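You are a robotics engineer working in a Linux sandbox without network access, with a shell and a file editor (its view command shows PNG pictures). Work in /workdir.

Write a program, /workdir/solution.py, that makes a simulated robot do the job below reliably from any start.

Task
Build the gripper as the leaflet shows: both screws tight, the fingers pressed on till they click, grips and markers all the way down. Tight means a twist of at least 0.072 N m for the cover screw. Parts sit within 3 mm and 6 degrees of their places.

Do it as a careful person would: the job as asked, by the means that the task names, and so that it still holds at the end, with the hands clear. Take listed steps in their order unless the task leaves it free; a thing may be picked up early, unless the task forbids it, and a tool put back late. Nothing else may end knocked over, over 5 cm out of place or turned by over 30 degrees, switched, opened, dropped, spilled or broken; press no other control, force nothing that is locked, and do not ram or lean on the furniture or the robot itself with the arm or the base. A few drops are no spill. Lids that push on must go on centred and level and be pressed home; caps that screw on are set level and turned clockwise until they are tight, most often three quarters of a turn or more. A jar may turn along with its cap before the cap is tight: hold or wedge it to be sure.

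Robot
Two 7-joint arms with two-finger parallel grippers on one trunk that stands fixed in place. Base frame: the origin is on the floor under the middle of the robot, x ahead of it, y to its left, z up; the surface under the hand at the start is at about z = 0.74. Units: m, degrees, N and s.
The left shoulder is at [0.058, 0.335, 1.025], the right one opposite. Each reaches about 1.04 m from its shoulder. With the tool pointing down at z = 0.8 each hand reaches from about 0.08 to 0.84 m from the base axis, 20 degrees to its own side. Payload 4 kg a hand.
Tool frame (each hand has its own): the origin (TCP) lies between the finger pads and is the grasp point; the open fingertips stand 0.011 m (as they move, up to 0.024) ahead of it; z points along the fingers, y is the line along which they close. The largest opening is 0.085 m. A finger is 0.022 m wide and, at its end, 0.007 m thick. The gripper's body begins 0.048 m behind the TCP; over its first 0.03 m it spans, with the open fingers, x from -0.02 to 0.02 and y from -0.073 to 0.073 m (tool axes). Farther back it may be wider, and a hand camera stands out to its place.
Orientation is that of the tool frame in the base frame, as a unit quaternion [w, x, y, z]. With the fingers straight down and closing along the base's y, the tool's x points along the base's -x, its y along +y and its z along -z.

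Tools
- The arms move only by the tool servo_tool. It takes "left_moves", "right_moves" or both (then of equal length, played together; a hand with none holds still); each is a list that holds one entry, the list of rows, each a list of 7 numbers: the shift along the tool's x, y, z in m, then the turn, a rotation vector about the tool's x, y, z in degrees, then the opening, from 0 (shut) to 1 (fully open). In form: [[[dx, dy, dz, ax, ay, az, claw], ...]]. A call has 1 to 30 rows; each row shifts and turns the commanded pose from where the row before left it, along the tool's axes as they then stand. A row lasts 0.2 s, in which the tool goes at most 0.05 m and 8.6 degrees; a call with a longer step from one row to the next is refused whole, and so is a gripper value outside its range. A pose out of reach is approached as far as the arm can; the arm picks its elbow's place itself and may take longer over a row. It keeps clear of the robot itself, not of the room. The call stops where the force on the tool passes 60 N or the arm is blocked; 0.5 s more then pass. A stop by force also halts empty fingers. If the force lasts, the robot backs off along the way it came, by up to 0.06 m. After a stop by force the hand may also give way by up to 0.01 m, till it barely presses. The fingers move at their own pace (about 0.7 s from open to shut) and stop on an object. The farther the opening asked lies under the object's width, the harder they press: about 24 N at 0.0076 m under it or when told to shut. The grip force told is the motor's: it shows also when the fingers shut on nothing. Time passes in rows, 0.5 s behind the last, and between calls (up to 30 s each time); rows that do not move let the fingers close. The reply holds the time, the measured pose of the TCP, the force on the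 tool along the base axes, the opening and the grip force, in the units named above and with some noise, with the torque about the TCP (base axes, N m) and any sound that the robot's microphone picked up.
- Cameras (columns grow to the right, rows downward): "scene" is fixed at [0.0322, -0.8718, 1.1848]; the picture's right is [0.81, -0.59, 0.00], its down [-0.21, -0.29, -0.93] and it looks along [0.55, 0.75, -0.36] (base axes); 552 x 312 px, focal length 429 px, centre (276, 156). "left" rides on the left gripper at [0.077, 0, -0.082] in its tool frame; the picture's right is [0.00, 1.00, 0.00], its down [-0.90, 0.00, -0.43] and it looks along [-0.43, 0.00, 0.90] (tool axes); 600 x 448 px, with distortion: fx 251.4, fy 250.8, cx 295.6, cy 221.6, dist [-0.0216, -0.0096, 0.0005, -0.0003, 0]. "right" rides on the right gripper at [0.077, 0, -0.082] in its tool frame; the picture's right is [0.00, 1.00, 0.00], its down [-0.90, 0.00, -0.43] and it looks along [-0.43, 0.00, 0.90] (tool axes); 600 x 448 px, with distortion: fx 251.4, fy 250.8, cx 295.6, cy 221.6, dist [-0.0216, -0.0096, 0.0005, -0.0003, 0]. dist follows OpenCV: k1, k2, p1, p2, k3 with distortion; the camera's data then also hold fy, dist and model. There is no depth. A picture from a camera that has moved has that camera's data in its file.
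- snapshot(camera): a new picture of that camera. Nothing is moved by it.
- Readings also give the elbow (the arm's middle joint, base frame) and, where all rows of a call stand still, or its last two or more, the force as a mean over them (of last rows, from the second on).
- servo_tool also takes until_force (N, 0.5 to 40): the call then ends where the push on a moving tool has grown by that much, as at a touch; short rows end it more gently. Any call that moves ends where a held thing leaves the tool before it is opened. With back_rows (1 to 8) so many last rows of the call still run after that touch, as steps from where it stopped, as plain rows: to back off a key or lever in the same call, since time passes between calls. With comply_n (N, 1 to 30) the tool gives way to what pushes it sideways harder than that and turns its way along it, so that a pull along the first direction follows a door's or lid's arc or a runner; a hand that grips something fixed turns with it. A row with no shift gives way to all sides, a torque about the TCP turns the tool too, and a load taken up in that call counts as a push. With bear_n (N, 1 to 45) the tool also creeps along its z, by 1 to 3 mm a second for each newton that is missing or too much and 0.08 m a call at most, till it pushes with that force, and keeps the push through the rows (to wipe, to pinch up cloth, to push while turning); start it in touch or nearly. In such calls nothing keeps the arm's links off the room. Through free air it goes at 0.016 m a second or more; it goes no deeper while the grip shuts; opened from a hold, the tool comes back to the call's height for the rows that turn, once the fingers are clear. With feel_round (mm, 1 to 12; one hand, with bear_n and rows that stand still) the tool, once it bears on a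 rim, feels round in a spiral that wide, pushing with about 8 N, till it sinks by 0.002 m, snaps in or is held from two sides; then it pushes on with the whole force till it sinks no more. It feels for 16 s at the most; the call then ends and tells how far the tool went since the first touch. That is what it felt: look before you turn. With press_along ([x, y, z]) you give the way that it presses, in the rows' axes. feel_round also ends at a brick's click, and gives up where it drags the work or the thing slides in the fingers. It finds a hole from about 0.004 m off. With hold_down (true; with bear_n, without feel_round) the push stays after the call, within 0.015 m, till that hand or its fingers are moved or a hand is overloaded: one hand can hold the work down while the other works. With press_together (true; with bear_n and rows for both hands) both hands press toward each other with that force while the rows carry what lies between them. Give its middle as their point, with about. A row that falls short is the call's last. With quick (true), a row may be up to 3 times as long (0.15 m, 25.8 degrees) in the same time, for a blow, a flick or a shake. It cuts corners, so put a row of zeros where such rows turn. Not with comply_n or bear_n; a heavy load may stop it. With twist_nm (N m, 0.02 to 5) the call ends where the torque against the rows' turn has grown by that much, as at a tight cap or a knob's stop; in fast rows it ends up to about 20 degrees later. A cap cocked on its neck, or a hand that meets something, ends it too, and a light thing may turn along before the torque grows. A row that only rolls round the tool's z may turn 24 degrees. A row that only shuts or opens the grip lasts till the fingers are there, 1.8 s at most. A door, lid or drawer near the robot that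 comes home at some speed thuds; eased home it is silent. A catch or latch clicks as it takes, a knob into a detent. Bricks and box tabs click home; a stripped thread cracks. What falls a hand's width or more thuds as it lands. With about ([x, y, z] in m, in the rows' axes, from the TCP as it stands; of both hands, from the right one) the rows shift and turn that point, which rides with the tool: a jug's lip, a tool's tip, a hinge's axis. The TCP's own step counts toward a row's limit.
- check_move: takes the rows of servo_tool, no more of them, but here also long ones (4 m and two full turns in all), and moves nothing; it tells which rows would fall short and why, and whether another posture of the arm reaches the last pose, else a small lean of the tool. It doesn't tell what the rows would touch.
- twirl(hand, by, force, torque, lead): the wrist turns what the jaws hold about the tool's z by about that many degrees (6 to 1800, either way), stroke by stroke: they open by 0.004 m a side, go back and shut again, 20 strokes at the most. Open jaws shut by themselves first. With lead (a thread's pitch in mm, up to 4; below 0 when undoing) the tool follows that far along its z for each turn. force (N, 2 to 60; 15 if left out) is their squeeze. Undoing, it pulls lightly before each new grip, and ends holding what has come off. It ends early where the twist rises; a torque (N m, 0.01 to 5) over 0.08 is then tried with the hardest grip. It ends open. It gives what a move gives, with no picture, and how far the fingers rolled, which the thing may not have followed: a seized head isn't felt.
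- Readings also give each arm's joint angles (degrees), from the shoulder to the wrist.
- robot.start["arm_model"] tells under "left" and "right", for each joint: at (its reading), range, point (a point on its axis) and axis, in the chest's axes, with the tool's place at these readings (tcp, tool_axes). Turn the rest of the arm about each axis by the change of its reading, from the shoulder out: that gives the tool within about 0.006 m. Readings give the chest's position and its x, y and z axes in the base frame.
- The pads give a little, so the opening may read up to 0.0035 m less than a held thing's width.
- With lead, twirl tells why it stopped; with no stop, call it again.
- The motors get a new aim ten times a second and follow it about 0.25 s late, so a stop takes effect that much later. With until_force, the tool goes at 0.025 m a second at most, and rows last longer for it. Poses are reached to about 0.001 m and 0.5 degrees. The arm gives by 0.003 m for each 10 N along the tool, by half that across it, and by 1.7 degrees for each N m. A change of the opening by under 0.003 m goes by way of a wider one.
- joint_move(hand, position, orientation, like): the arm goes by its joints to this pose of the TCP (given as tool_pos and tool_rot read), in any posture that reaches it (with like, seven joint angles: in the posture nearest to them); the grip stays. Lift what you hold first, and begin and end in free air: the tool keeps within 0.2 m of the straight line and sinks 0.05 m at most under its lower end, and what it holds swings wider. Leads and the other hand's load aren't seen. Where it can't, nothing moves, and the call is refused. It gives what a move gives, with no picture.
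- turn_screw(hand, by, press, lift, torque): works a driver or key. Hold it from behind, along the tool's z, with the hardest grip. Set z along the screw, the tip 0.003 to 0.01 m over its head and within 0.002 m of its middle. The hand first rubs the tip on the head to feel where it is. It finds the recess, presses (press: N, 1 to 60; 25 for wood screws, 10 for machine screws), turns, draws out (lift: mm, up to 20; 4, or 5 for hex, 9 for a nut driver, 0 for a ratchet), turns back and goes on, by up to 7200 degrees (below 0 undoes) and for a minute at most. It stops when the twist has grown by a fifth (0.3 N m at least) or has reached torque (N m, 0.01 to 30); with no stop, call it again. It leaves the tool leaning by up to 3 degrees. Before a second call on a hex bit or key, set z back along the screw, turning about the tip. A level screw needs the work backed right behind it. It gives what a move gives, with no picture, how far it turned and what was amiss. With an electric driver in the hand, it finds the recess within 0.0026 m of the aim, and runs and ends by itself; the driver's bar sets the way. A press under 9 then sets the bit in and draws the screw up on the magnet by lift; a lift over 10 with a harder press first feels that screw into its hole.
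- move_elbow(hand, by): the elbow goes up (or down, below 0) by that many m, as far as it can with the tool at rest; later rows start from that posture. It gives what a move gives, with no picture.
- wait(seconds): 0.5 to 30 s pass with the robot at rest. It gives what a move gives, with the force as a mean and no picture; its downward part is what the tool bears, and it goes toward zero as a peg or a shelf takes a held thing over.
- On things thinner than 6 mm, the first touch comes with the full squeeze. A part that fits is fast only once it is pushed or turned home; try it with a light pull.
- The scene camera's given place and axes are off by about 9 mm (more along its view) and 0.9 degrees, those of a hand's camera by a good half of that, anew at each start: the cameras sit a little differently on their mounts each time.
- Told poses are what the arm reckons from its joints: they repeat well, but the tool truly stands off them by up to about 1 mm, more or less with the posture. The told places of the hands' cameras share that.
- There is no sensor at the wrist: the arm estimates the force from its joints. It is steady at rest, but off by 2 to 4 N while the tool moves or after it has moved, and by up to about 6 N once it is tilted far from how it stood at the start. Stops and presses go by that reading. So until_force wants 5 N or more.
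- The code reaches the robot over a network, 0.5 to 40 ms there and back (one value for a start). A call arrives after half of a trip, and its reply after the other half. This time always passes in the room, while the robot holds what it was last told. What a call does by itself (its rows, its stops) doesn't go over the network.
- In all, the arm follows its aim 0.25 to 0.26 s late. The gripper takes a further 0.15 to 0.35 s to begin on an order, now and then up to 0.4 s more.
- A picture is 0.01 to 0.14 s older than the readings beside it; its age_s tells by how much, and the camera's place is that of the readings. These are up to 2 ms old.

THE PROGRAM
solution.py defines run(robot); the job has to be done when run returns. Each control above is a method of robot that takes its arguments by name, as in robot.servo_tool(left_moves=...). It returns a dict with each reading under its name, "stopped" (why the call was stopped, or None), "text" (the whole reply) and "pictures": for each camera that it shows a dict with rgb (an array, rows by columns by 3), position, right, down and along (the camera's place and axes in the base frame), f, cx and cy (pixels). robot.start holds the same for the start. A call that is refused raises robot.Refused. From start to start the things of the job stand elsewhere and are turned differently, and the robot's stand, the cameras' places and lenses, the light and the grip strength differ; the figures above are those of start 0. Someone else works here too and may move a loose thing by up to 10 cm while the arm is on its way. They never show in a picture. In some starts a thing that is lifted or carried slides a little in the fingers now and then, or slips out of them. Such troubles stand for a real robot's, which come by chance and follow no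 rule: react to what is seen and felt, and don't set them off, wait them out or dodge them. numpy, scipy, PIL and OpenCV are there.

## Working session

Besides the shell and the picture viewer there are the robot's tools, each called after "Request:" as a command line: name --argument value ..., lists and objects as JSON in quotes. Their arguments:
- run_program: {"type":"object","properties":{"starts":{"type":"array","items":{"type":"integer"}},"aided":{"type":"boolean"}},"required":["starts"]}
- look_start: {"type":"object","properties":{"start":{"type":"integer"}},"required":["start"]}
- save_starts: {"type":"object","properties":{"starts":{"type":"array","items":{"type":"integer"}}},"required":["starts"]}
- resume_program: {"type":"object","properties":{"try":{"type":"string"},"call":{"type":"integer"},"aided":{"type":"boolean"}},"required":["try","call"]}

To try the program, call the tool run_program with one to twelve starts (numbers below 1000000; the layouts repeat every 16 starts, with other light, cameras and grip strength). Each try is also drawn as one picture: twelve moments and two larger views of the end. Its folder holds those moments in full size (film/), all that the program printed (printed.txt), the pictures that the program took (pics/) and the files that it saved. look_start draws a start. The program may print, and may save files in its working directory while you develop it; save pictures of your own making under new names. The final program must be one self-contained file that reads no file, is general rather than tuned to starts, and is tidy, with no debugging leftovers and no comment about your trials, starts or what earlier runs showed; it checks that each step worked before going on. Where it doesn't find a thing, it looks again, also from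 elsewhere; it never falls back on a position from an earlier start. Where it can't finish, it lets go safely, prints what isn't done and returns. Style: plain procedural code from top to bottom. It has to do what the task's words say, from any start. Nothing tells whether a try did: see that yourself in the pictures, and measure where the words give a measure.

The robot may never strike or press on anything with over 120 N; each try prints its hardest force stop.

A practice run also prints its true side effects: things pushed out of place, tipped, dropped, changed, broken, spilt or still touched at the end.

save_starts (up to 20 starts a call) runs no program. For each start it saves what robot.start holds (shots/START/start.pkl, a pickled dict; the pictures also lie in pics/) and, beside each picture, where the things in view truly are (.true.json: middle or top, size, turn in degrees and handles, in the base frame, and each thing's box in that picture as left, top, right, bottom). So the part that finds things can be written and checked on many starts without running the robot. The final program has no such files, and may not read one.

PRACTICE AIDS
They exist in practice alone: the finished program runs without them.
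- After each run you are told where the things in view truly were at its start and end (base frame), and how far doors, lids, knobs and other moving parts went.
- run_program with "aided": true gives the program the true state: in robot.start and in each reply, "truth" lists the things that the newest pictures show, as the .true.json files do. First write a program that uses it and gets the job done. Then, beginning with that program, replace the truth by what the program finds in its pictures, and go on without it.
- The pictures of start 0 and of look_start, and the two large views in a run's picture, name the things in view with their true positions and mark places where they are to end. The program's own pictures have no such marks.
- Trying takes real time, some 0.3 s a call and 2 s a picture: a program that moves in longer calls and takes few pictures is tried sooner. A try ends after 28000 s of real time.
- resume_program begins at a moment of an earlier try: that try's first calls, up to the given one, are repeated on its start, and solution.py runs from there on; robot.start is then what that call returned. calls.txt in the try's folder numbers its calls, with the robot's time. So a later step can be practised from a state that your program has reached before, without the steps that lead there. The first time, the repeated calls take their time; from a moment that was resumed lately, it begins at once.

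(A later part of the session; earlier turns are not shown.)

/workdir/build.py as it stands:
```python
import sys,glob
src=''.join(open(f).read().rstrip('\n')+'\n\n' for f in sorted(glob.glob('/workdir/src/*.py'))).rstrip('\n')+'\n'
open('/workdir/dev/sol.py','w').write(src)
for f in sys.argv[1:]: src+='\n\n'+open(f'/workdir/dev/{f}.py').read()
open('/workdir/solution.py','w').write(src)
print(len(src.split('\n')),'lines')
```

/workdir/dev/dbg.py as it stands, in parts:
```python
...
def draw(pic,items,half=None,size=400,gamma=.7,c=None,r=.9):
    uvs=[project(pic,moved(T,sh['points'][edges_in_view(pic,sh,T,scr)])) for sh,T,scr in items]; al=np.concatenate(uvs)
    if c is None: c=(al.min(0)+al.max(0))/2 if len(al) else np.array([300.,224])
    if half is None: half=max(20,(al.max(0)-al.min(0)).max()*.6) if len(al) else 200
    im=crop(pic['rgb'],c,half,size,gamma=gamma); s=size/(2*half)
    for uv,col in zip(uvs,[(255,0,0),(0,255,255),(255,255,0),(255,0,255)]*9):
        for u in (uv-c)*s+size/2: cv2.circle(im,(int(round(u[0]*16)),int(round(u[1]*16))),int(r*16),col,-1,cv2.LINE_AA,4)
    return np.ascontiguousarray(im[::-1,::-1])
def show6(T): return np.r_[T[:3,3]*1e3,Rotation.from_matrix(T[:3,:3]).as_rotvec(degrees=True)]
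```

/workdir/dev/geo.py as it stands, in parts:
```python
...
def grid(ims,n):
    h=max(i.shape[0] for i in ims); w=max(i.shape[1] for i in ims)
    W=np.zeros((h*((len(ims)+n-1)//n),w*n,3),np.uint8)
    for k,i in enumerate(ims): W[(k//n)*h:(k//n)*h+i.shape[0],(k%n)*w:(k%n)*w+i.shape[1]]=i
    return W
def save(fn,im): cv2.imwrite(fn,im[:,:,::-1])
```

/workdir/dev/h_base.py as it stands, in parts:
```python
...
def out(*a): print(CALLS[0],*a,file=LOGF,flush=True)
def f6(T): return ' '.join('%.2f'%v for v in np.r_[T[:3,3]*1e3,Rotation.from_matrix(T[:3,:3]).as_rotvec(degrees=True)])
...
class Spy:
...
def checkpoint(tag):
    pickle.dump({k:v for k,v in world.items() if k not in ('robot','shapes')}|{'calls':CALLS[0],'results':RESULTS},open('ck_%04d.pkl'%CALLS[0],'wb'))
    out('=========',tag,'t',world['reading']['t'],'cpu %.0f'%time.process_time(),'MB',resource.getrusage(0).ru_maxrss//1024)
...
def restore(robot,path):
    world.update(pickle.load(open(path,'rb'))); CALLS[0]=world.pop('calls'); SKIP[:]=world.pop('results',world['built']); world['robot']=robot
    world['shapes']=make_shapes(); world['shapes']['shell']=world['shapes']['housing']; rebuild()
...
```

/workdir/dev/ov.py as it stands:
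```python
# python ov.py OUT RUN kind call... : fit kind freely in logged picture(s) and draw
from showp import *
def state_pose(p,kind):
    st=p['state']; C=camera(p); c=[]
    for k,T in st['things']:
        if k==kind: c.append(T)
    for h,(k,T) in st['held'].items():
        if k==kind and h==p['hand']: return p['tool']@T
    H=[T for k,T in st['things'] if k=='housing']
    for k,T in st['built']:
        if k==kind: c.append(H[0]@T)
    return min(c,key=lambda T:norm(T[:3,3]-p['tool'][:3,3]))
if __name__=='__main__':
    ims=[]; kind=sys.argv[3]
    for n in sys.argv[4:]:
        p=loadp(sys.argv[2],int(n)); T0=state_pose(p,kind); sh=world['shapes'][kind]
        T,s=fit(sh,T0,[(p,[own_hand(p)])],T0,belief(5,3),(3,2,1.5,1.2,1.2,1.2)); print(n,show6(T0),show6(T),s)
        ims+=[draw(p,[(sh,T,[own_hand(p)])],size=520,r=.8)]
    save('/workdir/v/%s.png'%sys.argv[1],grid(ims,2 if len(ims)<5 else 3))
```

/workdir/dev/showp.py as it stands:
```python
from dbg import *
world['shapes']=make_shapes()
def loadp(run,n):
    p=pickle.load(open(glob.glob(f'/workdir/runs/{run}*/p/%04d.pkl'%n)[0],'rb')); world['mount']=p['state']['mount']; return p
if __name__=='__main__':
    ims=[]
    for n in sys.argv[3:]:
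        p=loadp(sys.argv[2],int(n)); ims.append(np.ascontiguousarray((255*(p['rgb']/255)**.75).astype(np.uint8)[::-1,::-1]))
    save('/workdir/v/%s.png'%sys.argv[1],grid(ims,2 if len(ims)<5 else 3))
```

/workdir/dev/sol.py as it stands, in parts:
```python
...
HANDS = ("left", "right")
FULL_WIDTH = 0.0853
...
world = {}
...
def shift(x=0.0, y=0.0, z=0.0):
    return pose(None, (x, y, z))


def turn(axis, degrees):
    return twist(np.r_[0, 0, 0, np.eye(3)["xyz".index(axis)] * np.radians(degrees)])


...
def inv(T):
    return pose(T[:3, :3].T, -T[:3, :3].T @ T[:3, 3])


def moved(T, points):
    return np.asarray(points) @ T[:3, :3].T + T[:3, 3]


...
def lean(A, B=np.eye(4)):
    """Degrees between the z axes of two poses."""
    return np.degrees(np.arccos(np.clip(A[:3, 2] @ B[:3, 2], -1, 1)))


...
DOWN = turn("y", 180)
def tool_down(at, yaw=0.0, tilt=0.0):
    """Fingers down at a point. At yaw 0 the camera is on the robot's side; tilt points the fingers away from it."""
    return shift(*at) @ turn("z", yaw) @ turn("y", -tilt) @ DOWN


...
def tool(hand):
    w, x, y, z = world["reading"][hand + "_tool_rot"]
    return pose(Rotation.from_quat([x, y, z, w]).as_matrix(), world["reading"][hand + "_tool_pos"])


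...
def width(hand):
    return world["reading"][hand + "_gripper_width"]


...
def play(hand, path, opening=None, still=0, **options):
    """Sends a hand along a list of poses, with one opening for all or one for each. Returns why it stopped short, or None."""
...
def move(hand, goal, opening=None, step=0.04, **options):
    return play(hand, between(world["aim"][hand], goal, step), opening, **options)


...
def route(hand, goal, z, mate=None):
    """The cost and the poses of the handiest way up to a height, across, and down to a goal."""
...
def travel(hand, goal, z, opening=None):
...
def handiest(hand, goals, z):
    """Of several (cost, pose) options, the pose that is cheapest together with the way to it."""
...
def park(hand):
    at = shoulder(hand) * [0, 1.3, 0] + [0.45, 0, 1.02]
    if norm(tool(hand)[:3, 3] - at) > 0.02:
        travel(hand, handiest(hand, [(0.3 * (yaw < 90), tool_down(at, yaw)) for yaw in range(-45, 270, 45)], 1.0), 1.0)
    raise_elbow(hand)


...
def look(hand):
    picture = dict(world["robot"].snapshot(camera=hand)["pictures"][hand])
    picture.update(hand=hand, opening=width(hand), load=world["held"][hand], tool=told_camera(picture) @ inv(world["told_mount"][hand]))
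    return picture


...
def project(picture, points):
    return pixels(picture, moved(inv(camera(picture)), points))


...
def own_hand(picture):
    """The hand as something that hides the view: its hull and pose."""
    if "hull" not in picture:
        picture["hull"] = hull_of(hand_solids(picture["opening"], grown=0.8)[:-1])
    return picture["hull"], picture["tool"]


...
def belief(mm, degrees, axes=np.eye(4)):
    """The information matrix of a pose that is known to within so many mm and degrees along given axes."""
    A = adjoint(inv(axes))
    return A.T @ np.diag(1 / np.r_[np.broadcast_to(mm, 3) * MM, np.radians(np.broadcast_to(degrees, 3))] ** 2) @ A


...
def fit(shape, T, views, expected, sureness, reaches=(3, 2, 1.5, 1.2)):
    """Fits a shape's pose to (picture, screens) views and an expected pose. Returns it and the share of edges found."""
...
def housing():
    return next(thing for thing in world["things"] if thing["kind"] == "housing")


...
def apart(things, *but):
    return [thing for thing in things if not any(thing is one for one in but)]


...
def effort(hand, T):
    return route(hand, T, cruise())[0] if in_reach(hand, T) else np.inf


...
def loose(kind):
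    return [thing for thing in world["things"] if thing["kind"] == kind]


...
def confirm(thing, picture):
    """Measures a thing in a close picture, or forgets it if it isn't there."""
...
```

```bash
cd /workdir; grep -E ' X|Error' runs/027_start1/log.txt | cut -c1-420;  grep -v ' X' runs/027_start1/log.txt | head -8 | cut -c1-200
```

```text
330 X 7 6.5 0.9 0.0072 z0 830.9 -0.0/2 -0.0/5 -0.0/7 -0.0/9 0.2/11 0.2/13 0.2/15 -0.6/0 stopped in row 2 (right hand): the force on the tool passed  [(2.0, 0.797)]
368 X 5.5 27.7 27.2 0.0089 z0 827.9 0.1/2 0.1/4 0.1/7 0.1/9 0.2/11 0.3/13 0.4/16 0.5/15 0.5/17 0.8/19 1.6/20 1.7/22 1.8/23 1.9/25 1.9/28 2.0/30 2.0/32 2.0/34 2.0/37 2.0/38 2.0/39 2.0/41 2.0/44 2.0/46 2.0/48 1.8/51 5.2/52 stopped in row 5 (right hand): the force on the tool passed  [(2.0, 0.797)]
388 X 4 16.9 17.1 0.0089 z0 828.5 0.1/2 0.1/5 0.2/7 0.6/8 0.8/10 1.1/12 1.4/13 2.1/14 2.2/15 2.3/17 2.4/19 2.4/21 2.5/23 5.6/23 None [(1.0, 0.797)]
422 X 2.5 22.6 22.3 0.0089 z0 828.2 0.0/2 0.1/5 0.1/7 0.1/10 0.2/12 0.5/14 0.8/16 0.9/16 1.2/18 1.7/20 1.8/21 1.9/23 1.9/25 2.0/27 2.0/29 2.0/31 2.0/33 2.0/35 2.0/38 2.2/39 2.2/41 2.2/43 5.1/0 stopped in row 1 (right hand): the force on the tool passed  [(3.0, 0.797)]
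460 X 1 38.8 39.1 0.0091 z0 828.9 0.0/1 0.1/4 0.1/6 0.1/8 0.2/10 0.2/12 0.4/15 0.5/17 1.1/18 1.2/19 1.3/20 1.5/23 1.7/25 2.4/27 2.5/29 2.6/31 2.7/33 2.7/35 2.8/37 2.8/39 2.9/38 2.9/41 2.9/44 2.9/44 3.0/47 2.9/49 3.0/52 [(-4.0, 0.797)]
498 X 0 38.3 38.7 0.0091 z0 828.6 0.0/3 0.0/5 0.0/8 0.0/10 0.1/12 0.2/15 0.3/17 0.5/19 0.9/20 1.0/21 1.1/22 1.3/24 1.4/27 2.2/28 2.3/29 2.4/32 2.5/34 2.5/36 2.5/39 2.6/39 2.6/42 2.6/44 2.6/47 2.6/49 2.7/51 2.7/53 2.7/54 [(-5.0, 0.797)]
532 X 0 39.2 39.0 0.0091 z0 828.2 0.0/2 0.0/5 0.1/7 0.1/10 0.2/12 0.3/14 0.4/16 0.5/16 0.6/19 0.7/21 0.8/23 1.0/25 1.1/27 1.8/29 2.0/30 2.1/32 2.2/33 2.2/35 2.2/38 2.3/37 2.3/39 2.3/42 2.3/44 2.3/46 2.3/49 2.4/51 2.2/53 [(-4.0, 0.797)]
327    > stops so far: 1, the hardest at 60 N
327    > stopped in row 2 (right hand): the force on the tool passed its limit at 60 N (the readings are from after the stop); the commanded pose is now the measured one
328    > stops so far: 1, the hardest at 60 N
329    > stops so far: 1, the hardest at 60 N
331    > stops so far: 1, the hardest at 60 N
332    > stops so far: 1, the hardest at 60 N
333    > stops so far: 1, the hardest at 60 N
334    > stops so far: 1, the hardest at 60 N
```

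```bash
cd /workdir
cat > dev/h_x1.py <<'EOF'
def run(robot):
    robot=Spy(robot); restore(robot,'/workdir/runs/021_start1/ck_0310.pkl')
    world['reading']=robot.wait(seconds=.5)
    for h in HANDS: world['aim'][h]=tool(h)
    world['claw']['right']=.015/FULL_WIDTH; world['claw']['left']=0
    move('right',shift(z=.05)@tool('right'),step=.01); park('right'); play('left',[],.08,still=3); move('left',tool('left')@shift(z=-.06),step=.01); park('left')
    d=loose('screwdriver')[0]; out('X',f6(d['pose']))
    G=min([tool_down((-.028,0,.012+.008),y) for y in (0,180)],key=lambda G:effort('right',d['pose']@G))
    travel('right',d['pose']@G@shift(z=-.08),.92,.06); p=look('right'); confirm(d,p)
    move('right',d['pose']@G@shift(z=-.05),still=1); move('right',d['pose']@G,step=.005,still=1,until_force=9); play('right',[],0,still=4); out('X w',width('right'))
    AX=shift(z=0.0105)@turn('y',94)
    inh=inv(tool('right'))@d['pose']@AX; world['things']=apart(world['things'],d)
    move('right',shift(z=.15)@world['aim']['right'],step=.015)
    P=shift(.52,-.05,1.02)@turn('z',-90)@turn('y',94)
    travel('right',P@inv(inh),1.0); look('right')
    A=tool('right')@inh
    best=min([(route('left',A@shift(z=-.18)@turn('z',a),1.0)[0],a) for a in (0,180)]); out('X',best); L=A@turn('z',best[1])
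    travel('left',L@shift(z=-.18),1.0,FULL_WIDTH); look('left'); move('left',L@shift(z=-.075),step=.01,still=2,until_force=9); look('left'); play('left',[],0,still=4); out('X w',width('left'))
    play('right',[],.06,still=3); move('right',shift(z=.06)@world['aim']['right'],step=.01); park('right')
    inl=inv(tool('left'))@A; look('left'); checkpoint('handed'); pickle.dump(inl,open('inl.pkl','wb'))
    screw=world['built'][-2]; S=housing()['pose']@screw['seat']; out('X',f6(S),f6(inl))
    travel('left',handiest('left',[(0,tool_down(S[:3,3]+[0,0,.02+.176+.03],y)) for y in range(0,360,30)],1.08),1.08); look('left'); checkpoint('over')
    out('X',[(t['name'],t['centre'],t['yaw'],t.get('tilt')) for t in TRUTH['now'] if 'screw' in t['name']],f6(tool('left')@DOWN))
EOF
python build.py h_base h_x1
```

```text
1745 lines
```

Request:
resume_program --try "021_start1" --call 377 --aided true

```text
start 1: the program crashed; ended at 627 s after 14 calls; force stops 0; side effects: none; picture: runs/028_start1/film.png
truly, at the start (base frame, m): gripper housing middle [0.495, -0.165, 0.766], turned 170.0 degrees; servo middle [0.621, 0.095, 0.762], turned -140.0 degrees; pinion middle [0.723, 0.032, 0.745], turned -114.0 degrees; jaw rack middle [0.652, -0.097, 0.757], turned -13.0 degrees; jaw rack middle [0.55, -0.453, 0.757], turned 65.0 degrees; slotted cover middle [0.492, 0.109, 0.744], turned -64.0 degrees; finger grip middle [0.905, 0.088, 0.752], turned -150.0 degrees; finger marker middle [0.624, -0.212, 0.749], turned -138.0 degrees; finger grip middle [0.729, -0.066, 0.752], turned 90.0 degrees; finger marker middle [0.742, -0.224, 0.749], turned 114.0 degrees; cover screw middle [0.713, -0.125, 0.75], turned 16.0 degrees; cover screw middle [0.643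, -0.053, 0.75], turned 102.0 degrees; gripper finger middle [0.756, -0.28, 0.767], turned 44.0 degrees; gripper finger middle [0.687, 0.161, 0.767], turned -73.0 degrees; cross screwdriver middle [0.738, -0.442, 0.755], turned -156.0 degrees; rover battery middle [0.559, -0.63, 0.753], turned -90.0 degrees
truly, at the end (base frame, m): gripper housing middle [0.389, -0.021, 0.764], turned -92.0 degrees; jaw rack middle [0.383, -0.014, 0.797], turned -92.0 degrees; jaw rack middle [0.395, -0.027, 0.797], turned 87.0 degrees; slotted cover middle [0.389, -0.021, 0.795], turned -92.0 degrees; finger marker middle [0.624, -0.212, 0.749], turned -138.0 degrees; finger grip middle [0.729, -0.066, 0.752], turned 90.0 degrees; finger marker middle [0.742, -0.224, 0.749], turned 114.0 degrees; cover screw middle [0.391, 0.039, 0.797], turned -15.0 degrees; gripper finger middle [0.756, -0.28, 0.767], turned 44.0 degrees; cross screwdriver middle [0.731, -0.416, 0.752], turned -153.0 degrees; rover deck middle [0.699, -0.605, 0.748], turned -90.0 degrees; rover battery middle [0.559, -0.63, 0.753], turned -90.0 degrees; leaflet middle [0.924, -0.156, 0.873], turned -91.0 degrees; rover marker middle [0.794, -0.735, 0.752], turned -90.0 degrees; range sensor middle [0.727, -0.74, 0.755], turned -90.0 degrees; rover wheel middle [0.645, -0.741, 0.772], turned 0.0 degrees
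Traceback (most recent call last):
  File "solution.py", line 1736, in run
    travel('right',P@inv(inh),1.0); look('right')
    ~~~~~~^^^^^^^^^^^^^^^^^^^^^^^^
  File "solution.py", line 282, in travel
    raise Trouble("the arm cannot get there")
<run_path>.Trouble: the arm cannot get there
```

```bash
cd /workdir; cut -c1-320 runs/028_start1/log.txt; ls runs/028_start1 runs/028_start1/p; cd dev; python showp.py a 028_start1 $(ls ../runs/028_start1/p | sed 's/.pkl//')
```

```text
314    > right hand out of reach, approached as far as the arm can: row 1
318    > left hand out of reach, approached as far as the arm can: row 1
318 X 734.35 -444.00 739.34 0.02 0.11 -154.84
320 confirm screwdriver sup 0.47 d -0.48 -0.19 -1.19 0.04 2.47 -0.63 | at 734.70 -443.62 738.15 3.38 0.81 -155.44
323 X w 0.03
324    > stopped in row 9 (right hand): the held thing left the tool; the commanded pose is now the measured one
runs/028_start1:
calls.txt
film
film.png
log.txt
p
pics
printed.txt
solution.py

runs/028_start1/p:
0320.pkl
```

View /workdir/v/a.png

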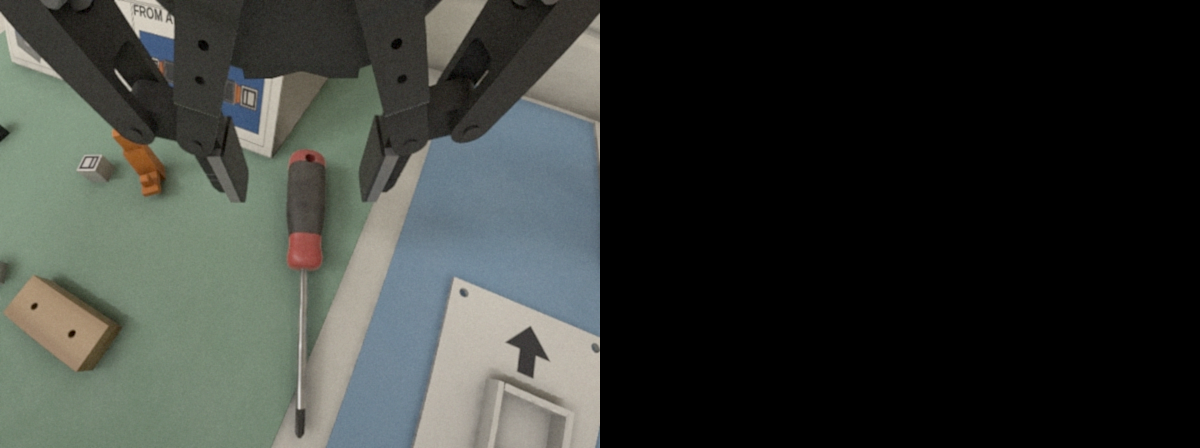

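```bash
cd /workdir; python - <<'EOF'
p='dev/h_x1.py'; s=open(p).read()
a=s.index("    G=min("); b=s.index("    P=shift(.52")
s=s[:a]+"""    world['things']=apart(world['things'],d); AX=shift(z=0.0105)@turn('y',94)
    for k in range(4):
        G=min([tool_down((-.036,0,.012+.008),y) for y in (0,180)],key=lambda G:effort('right',d['pose']@G))
        travel('right',d['pose']@G@shift(z=-.08),.92,.06); p=look('right')
        t=[t for t in TRUTH['now'] if 'driver' in t['name']][0]; out('X',t); d['pose']=shift(*t['centre'][:2],.7395)@turn('z',t['yaw'])
        move('right',d['pose']@G@shift(z=-.05),still=1); move('right',d['pose']@G,step=.005,still=1,until_force=9); play('right',[],0,still=4); out('X w',width('right'))
        inh=inv(tool('right'))@d['pose']@AX
        if not move('right',shift(z=.2)@world['aim']['right'],step=.015): break
        play('right',[],.06,still=4); look('right'); t=[t for t in TRUTH['now'] if 'driver' in t['name']][0]; d['pose']=shift(*t['centre'][:2],.7395)@turn('z',t['yaw'])
"""+s[b:]
s=s.replace("""    P=shift(.52,-.05,1.02)@turn('z',-90)@turn('y',94)
    travel('right',P@inv(inh),1.0); look('right')""","""    travel('right',handiest('right',[(abs(a+90)/30,shift(x,-.08,1.0)@turn('z',a)@turn('y',94)@inv(inh)) for a in (-90,-60,-120,-45) for x in (.5,.6)],1.0),1.0); look('right')""")
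open(p,'w').write(s)
EOF
python build.py h_base h_x1
```

```text
1747 lines
```

Request:
resume_program --try "021_start1" --call 377 --aided true

```text
start 1: the program crashed; ended at 615 s after 8 calls; force stops 0; side effects: none; picture: runs/029_start1/film.png
truly, at the start (base frame, m): gripper housing middle [0.495, -0.165, 0.766], turned 170.0 degrees; servo middle [0.621, 0.095, 0.762], turned -140.0 degrees; pinion middle [0.723, 0.032, 0.745], turned -114.0 degrees; jaw rack middle [0.652, -0.097, 0.757], turned -13.0 degrees; jaw rack middle [0.55, -0.453, 0.757], turned 65.0 degrees; slotted cover middle [0.492, 0.109, 0.744], turned -64.0 degrees; finger grip middle [0.905, 0.088, 0.752], turned -150.0 degrees; finger marker middle [0.624, -0.212, 0.749], turned -138.0 degrees; finger grip middle [0.729, -0.066, 0.752], turned 90.0 degrees; finger marker middle [0.742, -0.224, 0.749], turned 114.0 degrees; cover screw middle [0.713, -0.125, 0.75], turned 16.0 degrees; cover screw middle [0.643, -0.053, 0.75], turned 102.0 degrees; gripper finger middle [0.756, -0.28, 0.767], turned 44.0 degrees; gripper finger middle [0.687, 0.161, 0.767], turned -73.0 degrees; cross screwdriver middle [0.738, -0.442, 0.755], turned -156.0 degrees; rover battery middle [0.559, -0.63, 0.753], turned -90.0 degrees
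truly, at the end (base frame, m): gripper housing middle [0.389, -0.021, 0.764], turned -92.0 degrees; jaw rack middle [0.383, -0.014, 0.797], turned -92.0 degrees; jaw rack middle [0.395, -0.027, 0.797], turned 87.0 degrees; slotted cover middle [0.389, -0.021, 0.795], turned -92.0 degrees; finger marker middle [0.624, -0.212, 0.749], turned -138.0 degrees; finger grip middle [0.729, -0.066, 0.752], turned 90.0 degrees; finger marker middle [0.742, -0.224, 0.749], turned 114.0 degrees; cover screw middle [0.391, 0.039, 0.797], turned -15.0 degrees; gripper finger middle [0.756, -0.28, 0.767], turned 44.0 degrees; gripper finger middle [0.687, 0.161, 0.767], turned -73.0 degrees; rover battery middle [0.559, -0.63, 0.753], turned -90.0 degrees; cross screwdriver middle [0.738, -0.442, 0.755], turned -156.0 degrees; rover deck middle [0.699, -0.605, 0.748], turned -90.0 degrees; rover wheel middle [0.645, -0.741, 0.772], turned 0.0 degrees
Traceback (most recent call last):
  File "solution.py", line 1732, in run
    travel('right',d['pose']@G@shift(z=-.08),.92,.06); p=look('right')
    ~~~~~~^^^^^^^^^^^^^^^^^^^^^^^^^^^^^^^^^^^^^^^^^^^
  File "solution.py", line 282, in travel
    raise Trouble("the arm cannot get there")
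<run_path>.Trouble: the arm cannot get there
```

```bash
cd /workdir; cut -c1-420 runs/029_start1/log.txt; cd dev; python showp.py a 029_start1 $(ls ../runs/029_start1/p | sed 's/.pkl//' | tail -6)
```

```text
314    > right hand out of reach, approached as far as the arm can: row 1
318    > left hand out of reach, approached as far as the arm can: row 1
318 X 734.35 -444.00 739.34 0.02 0.11 -154.84ls: cannot access '../runs/029_start1/p': No such file or directory
Traceback (most recent call last):
  File "/workdir/dev/showp.py", line 9, in <module>
    save('/workdir/v/%s.png'%sys.argv[1],grid(ims,2 if len(ims)<5 else 3))
                                         ~~~~^^^^^^^^^^^^^^^^^^^^^^^^^^^^
  File "/workdir/dev/geo.py", line 17, in grid
    h=max(i.shape[0] for i in ims); w=max(i.shape[1] for i in ims)
ValueError: max() iterable argument is empty
```

View /workdir/v/a.png

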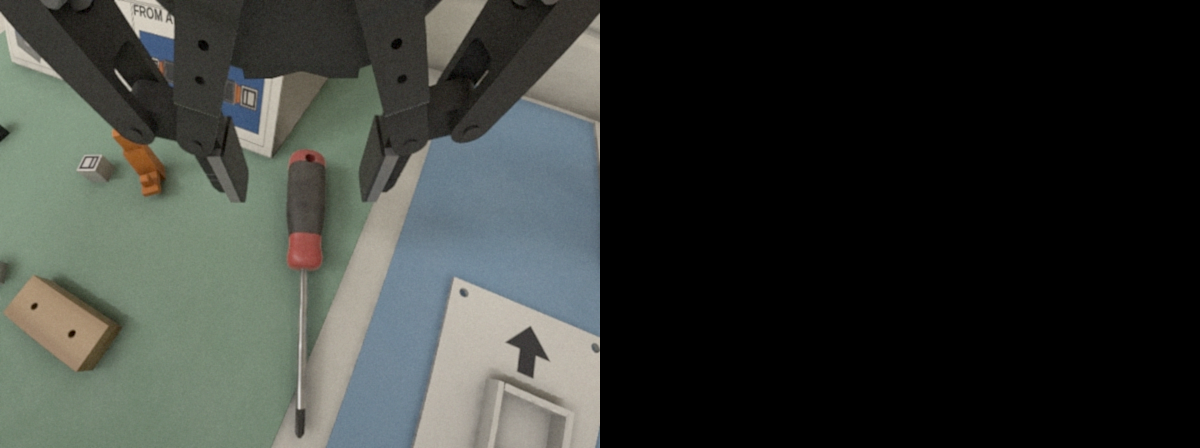

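```bash
cd /workdir; python - <<'EOF'
p='dev/h_x1.py'; s=open(p).read()
s=s.replace("G=min([tool_down((-.036,0,.012+.008),y) for y in (0,180)],key=lambda G:effort('right',d['pose']@G))","G=min([tool_down((-.03,0,.012+.008),y,t) for y in (0,180) for t in (0,10,-10)],key=lambda G:route('right',d['pose']@G@shift(z=-.08),.92)[0]+effort('right',d['pose']@G)+lean(G,DOWN)/20)")
open(p,'w').write(s)
EOF
python build.py h_base h_x1
```

```text
1747 lines
```

Request:
resume_program --try "021_start1" --call 377 --aided true

```text
start 1: the program ran to its end; ended at 654 s after 28 calls; force stops 0; side effects: gr driver is still touched; picture: runs/030_start1/film.png
truly, at the start (base frame, m): gripper housing middle [0.495, -0.165, 0.766], turned 170.0 degrees; servo middle [0.621, 0.095, 0.762], turned -140.0 degrees; pinion middle [0.723, 0.032, 0.745], turned -114.0 degrees; jaw rack middle [0.652, -0.097, 0.757], turned -13.0 degrees; jaw rack middle [0.55, -0.453, 0.757], turned 65.0 degrees; slotted cover middle [0.492, 0.109, 0.744], turned -64.0 degrees; finger grip middle [0.905, 0.088, 0.752], turned -150.0 degrees; finger marker middle [0.624, -0.212, 0.749], turned -138.0 degrees; finger grip middle [0.729, -0.066, 0.752], turned 90.0 degrees; finger marker middle [0.742, -0.224, 0.749], turned 114.0 degrees; cover screw middle [0.713, -0.125, 0.75], turned 16.0 degrees; cover screw middle [0.643, -0.053, 0.75], turned 102.0 degrees; gripper finger middle [0.756, -0.28, 0.767], turned 44.0 degrees; gripper finger middle [0.687, 0.161, 0.767], turned -73.0 degrees; cross screwdriver middle [0.738, -0.442, 0.755], turned -156.0 degrees; rover battery middle [0.559, -0.63, 0.753], turned -90.0 degrees
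truly, at the end (base frame, m): gripper housing middle [0.389, -0.021, 0.764], turned -92.0 degrees; servo middle [0.389, -0.021, 0.768], turned -92.0 degrees; jaw rack middle [0.383, -0.014, 0.797], turned -92.0 degrees; jaw rack middle [0.395, -0.027, 0.797], turned 87.0 degrees; slotted cover middle [0.389, -0.02, 0.795], turned -92.0 degrees; finger grip middle [0.905, 0.088, 0.752], turned -150.0 degrees; finger marker middle [0.624, -0.212, 0.749], turned -138.0 degrees; finger grip middle [0.729, -0.066, 0.752], turned 90.0 degrees; finger marker middle [0.742, -0.224, 0.749], turned 114.0 degrees; cover screw middle [0.391, 0.039, 0.797], turned -15.0 degrees; cover screw middle [0.387, -0.081, 0.793], turned 116.0 degrees; gripper finger middle [0.756, -0.28, 0.767], turned 44.0 degrees; gripper finger middle [0.687, 0.161, 0.767], turned -73.0 degrees; cross screwdriver middle [0.389, -0.087, 0.937], turned -110.0 degrees; rover battery middle [0.559, -0.63, 0.753], turned -90.0 degrees; rover deck middle [0.699, -0.605, 0.748], turned -90.0 degrees
```

```bash
cd /workdir; cut -c1-420 runs/030_start1/log.txt; cd dev; python showp.py a 030_start1 $(ls ../runs/030_start1/p | sed 's/.pkl//' | tail -6)
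```

```text
314    > right hand out of reach, approached as far as the arm can: row 1
318    > left hand out of reach, approached as far as the arm can: row 1
318 X 734.35 -444.00 739.34 0.02 0.11 -154.84
320 X {'name': 'cross screwdriver', 'centre': [0.738, -0.442, 0.755], 'size': [0.204, 0.034, 0.031], 'yaw': -156.0, 'tilt': 0, 'foot_top_z': [0.74, 0.771], 'handles': [[0.789, -0.419, 0.755]]}
323    > stopped in row 3 (right hand): the held thing left the tool; the commanded pose is now the measured one
323 X w 0.0319
326 X (0.4, 0)
331 X w 0.0341
335    > right hand out of reach, approached as far as the arm can: row 1
336 ========= handed t 649.8 cpu 2 MB 108
336 X 390.65 -81.93 786.87 0.03 0.15 -59.74 0.12 0.63 74.54 -0.15 0.00 -0.02
338 ========= over t 653.8 cpu 2 MB 108
338 X [('cover screw', [0.391, 0.039, 0.797], -15.0, 0), ('cover screw', [0.387, -0.081, 0.793], 116.0, 0), ('cross screwdriver', [0.389, -0.087, 0.937], -110.0, 87)] 390.80 -82.00 1013.60 -0.13 -0.25 -90.16
```

```bash
cd /workdir; tail -3 runs/030_start1/calls.txt; cd dev; cat > t2.py <<'EOF'
from ov import *
p=loadp('030_start1',338); inl=pickle.load(open('../runs/030_start1/inl.pkl','rb')); AX=shift(z=0.0105)@turn('y',94)
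sh=world['shapes']['screwdriver']; T0=p['tool']@inl@inv(AX); best=[]
for a in range(-6,7,2):
  for b in range(-6,7,2):
    T=p['tool']@turn('x',a)@turn('y',b)@inl@inv(AX)
    best.append(fit(sh,T,[(p,[own_hand(p)])],T,belief(1,2)))
T,s=max(best,key=lambda r:r[1]); print(s,show6(inv(p['tool'])@T@AX),moved(inv(p['tool'])@T@AX,[0,0,.101])*1e3,moved(T@AX,[0,0,.101])*1e3)
save('/workdir/v/a.png',grid([draw(p,[(sh,T,[own_hand(p)])],size=600,half=150),draw(p,[(sh,T,[own_hand(p)])],size=600,half=40,c=project(p,moved(T@AX,[0,0,.101])),r=1.2)],2))
EOF
python t2.py
```

```text
403 649.8 s snapshot
404 653.8 s servo_tool
405 653.8 s snapshot
0.38056672 [-7.73 -1.72 75.28  1.73 -5.6  -0.25] [-17.59  -4.74 175.76] [386.15 -99.11 837.55]
```

View /workdir/v/a.png

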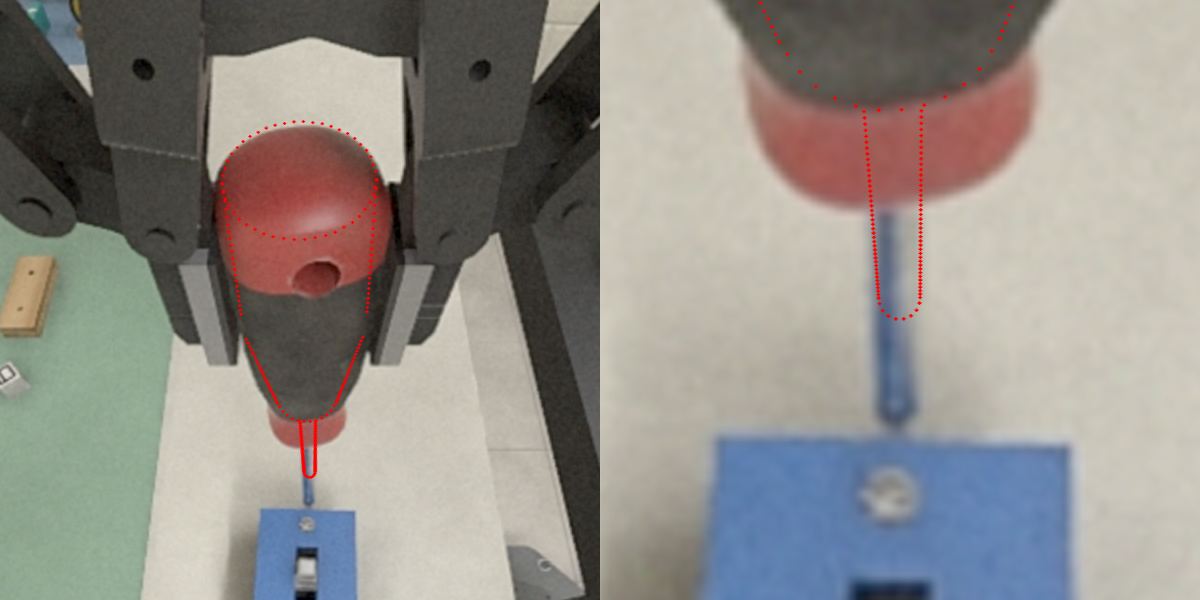

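```bash
cd /workdir; ls; wc -l src/*.py; cat build.py
```

```text
build.py
dev
pics
runs
shots
solution.py
src
start0
v
   94 src/a_geom.py
  215 src/b_motion.py
  220 src/c_shapes.py
  192 src/d_vision.py
  221 src/e_find.py
  149 src/f_plan.py
  184 src/g_look.py
  356 src/h_work.py
   30 src/z_run.py
 1661 total
import sys,glob
src=''.join(open(f).read().rstrip('\n')+'\n\n' for f in sorted(glob.glob('/workdir/src/*.py'))).rstrip('\n')+'\n'
open('/workdir/dev/sol.py','w').write(src)
for f in sys.argv[1:]: src+='\n\n'+open(f'/workdir/dev/{f}.py').read()
open('/workdir/solution.py','w').write(src)
print(len(src.split('\n')),'lines')
```

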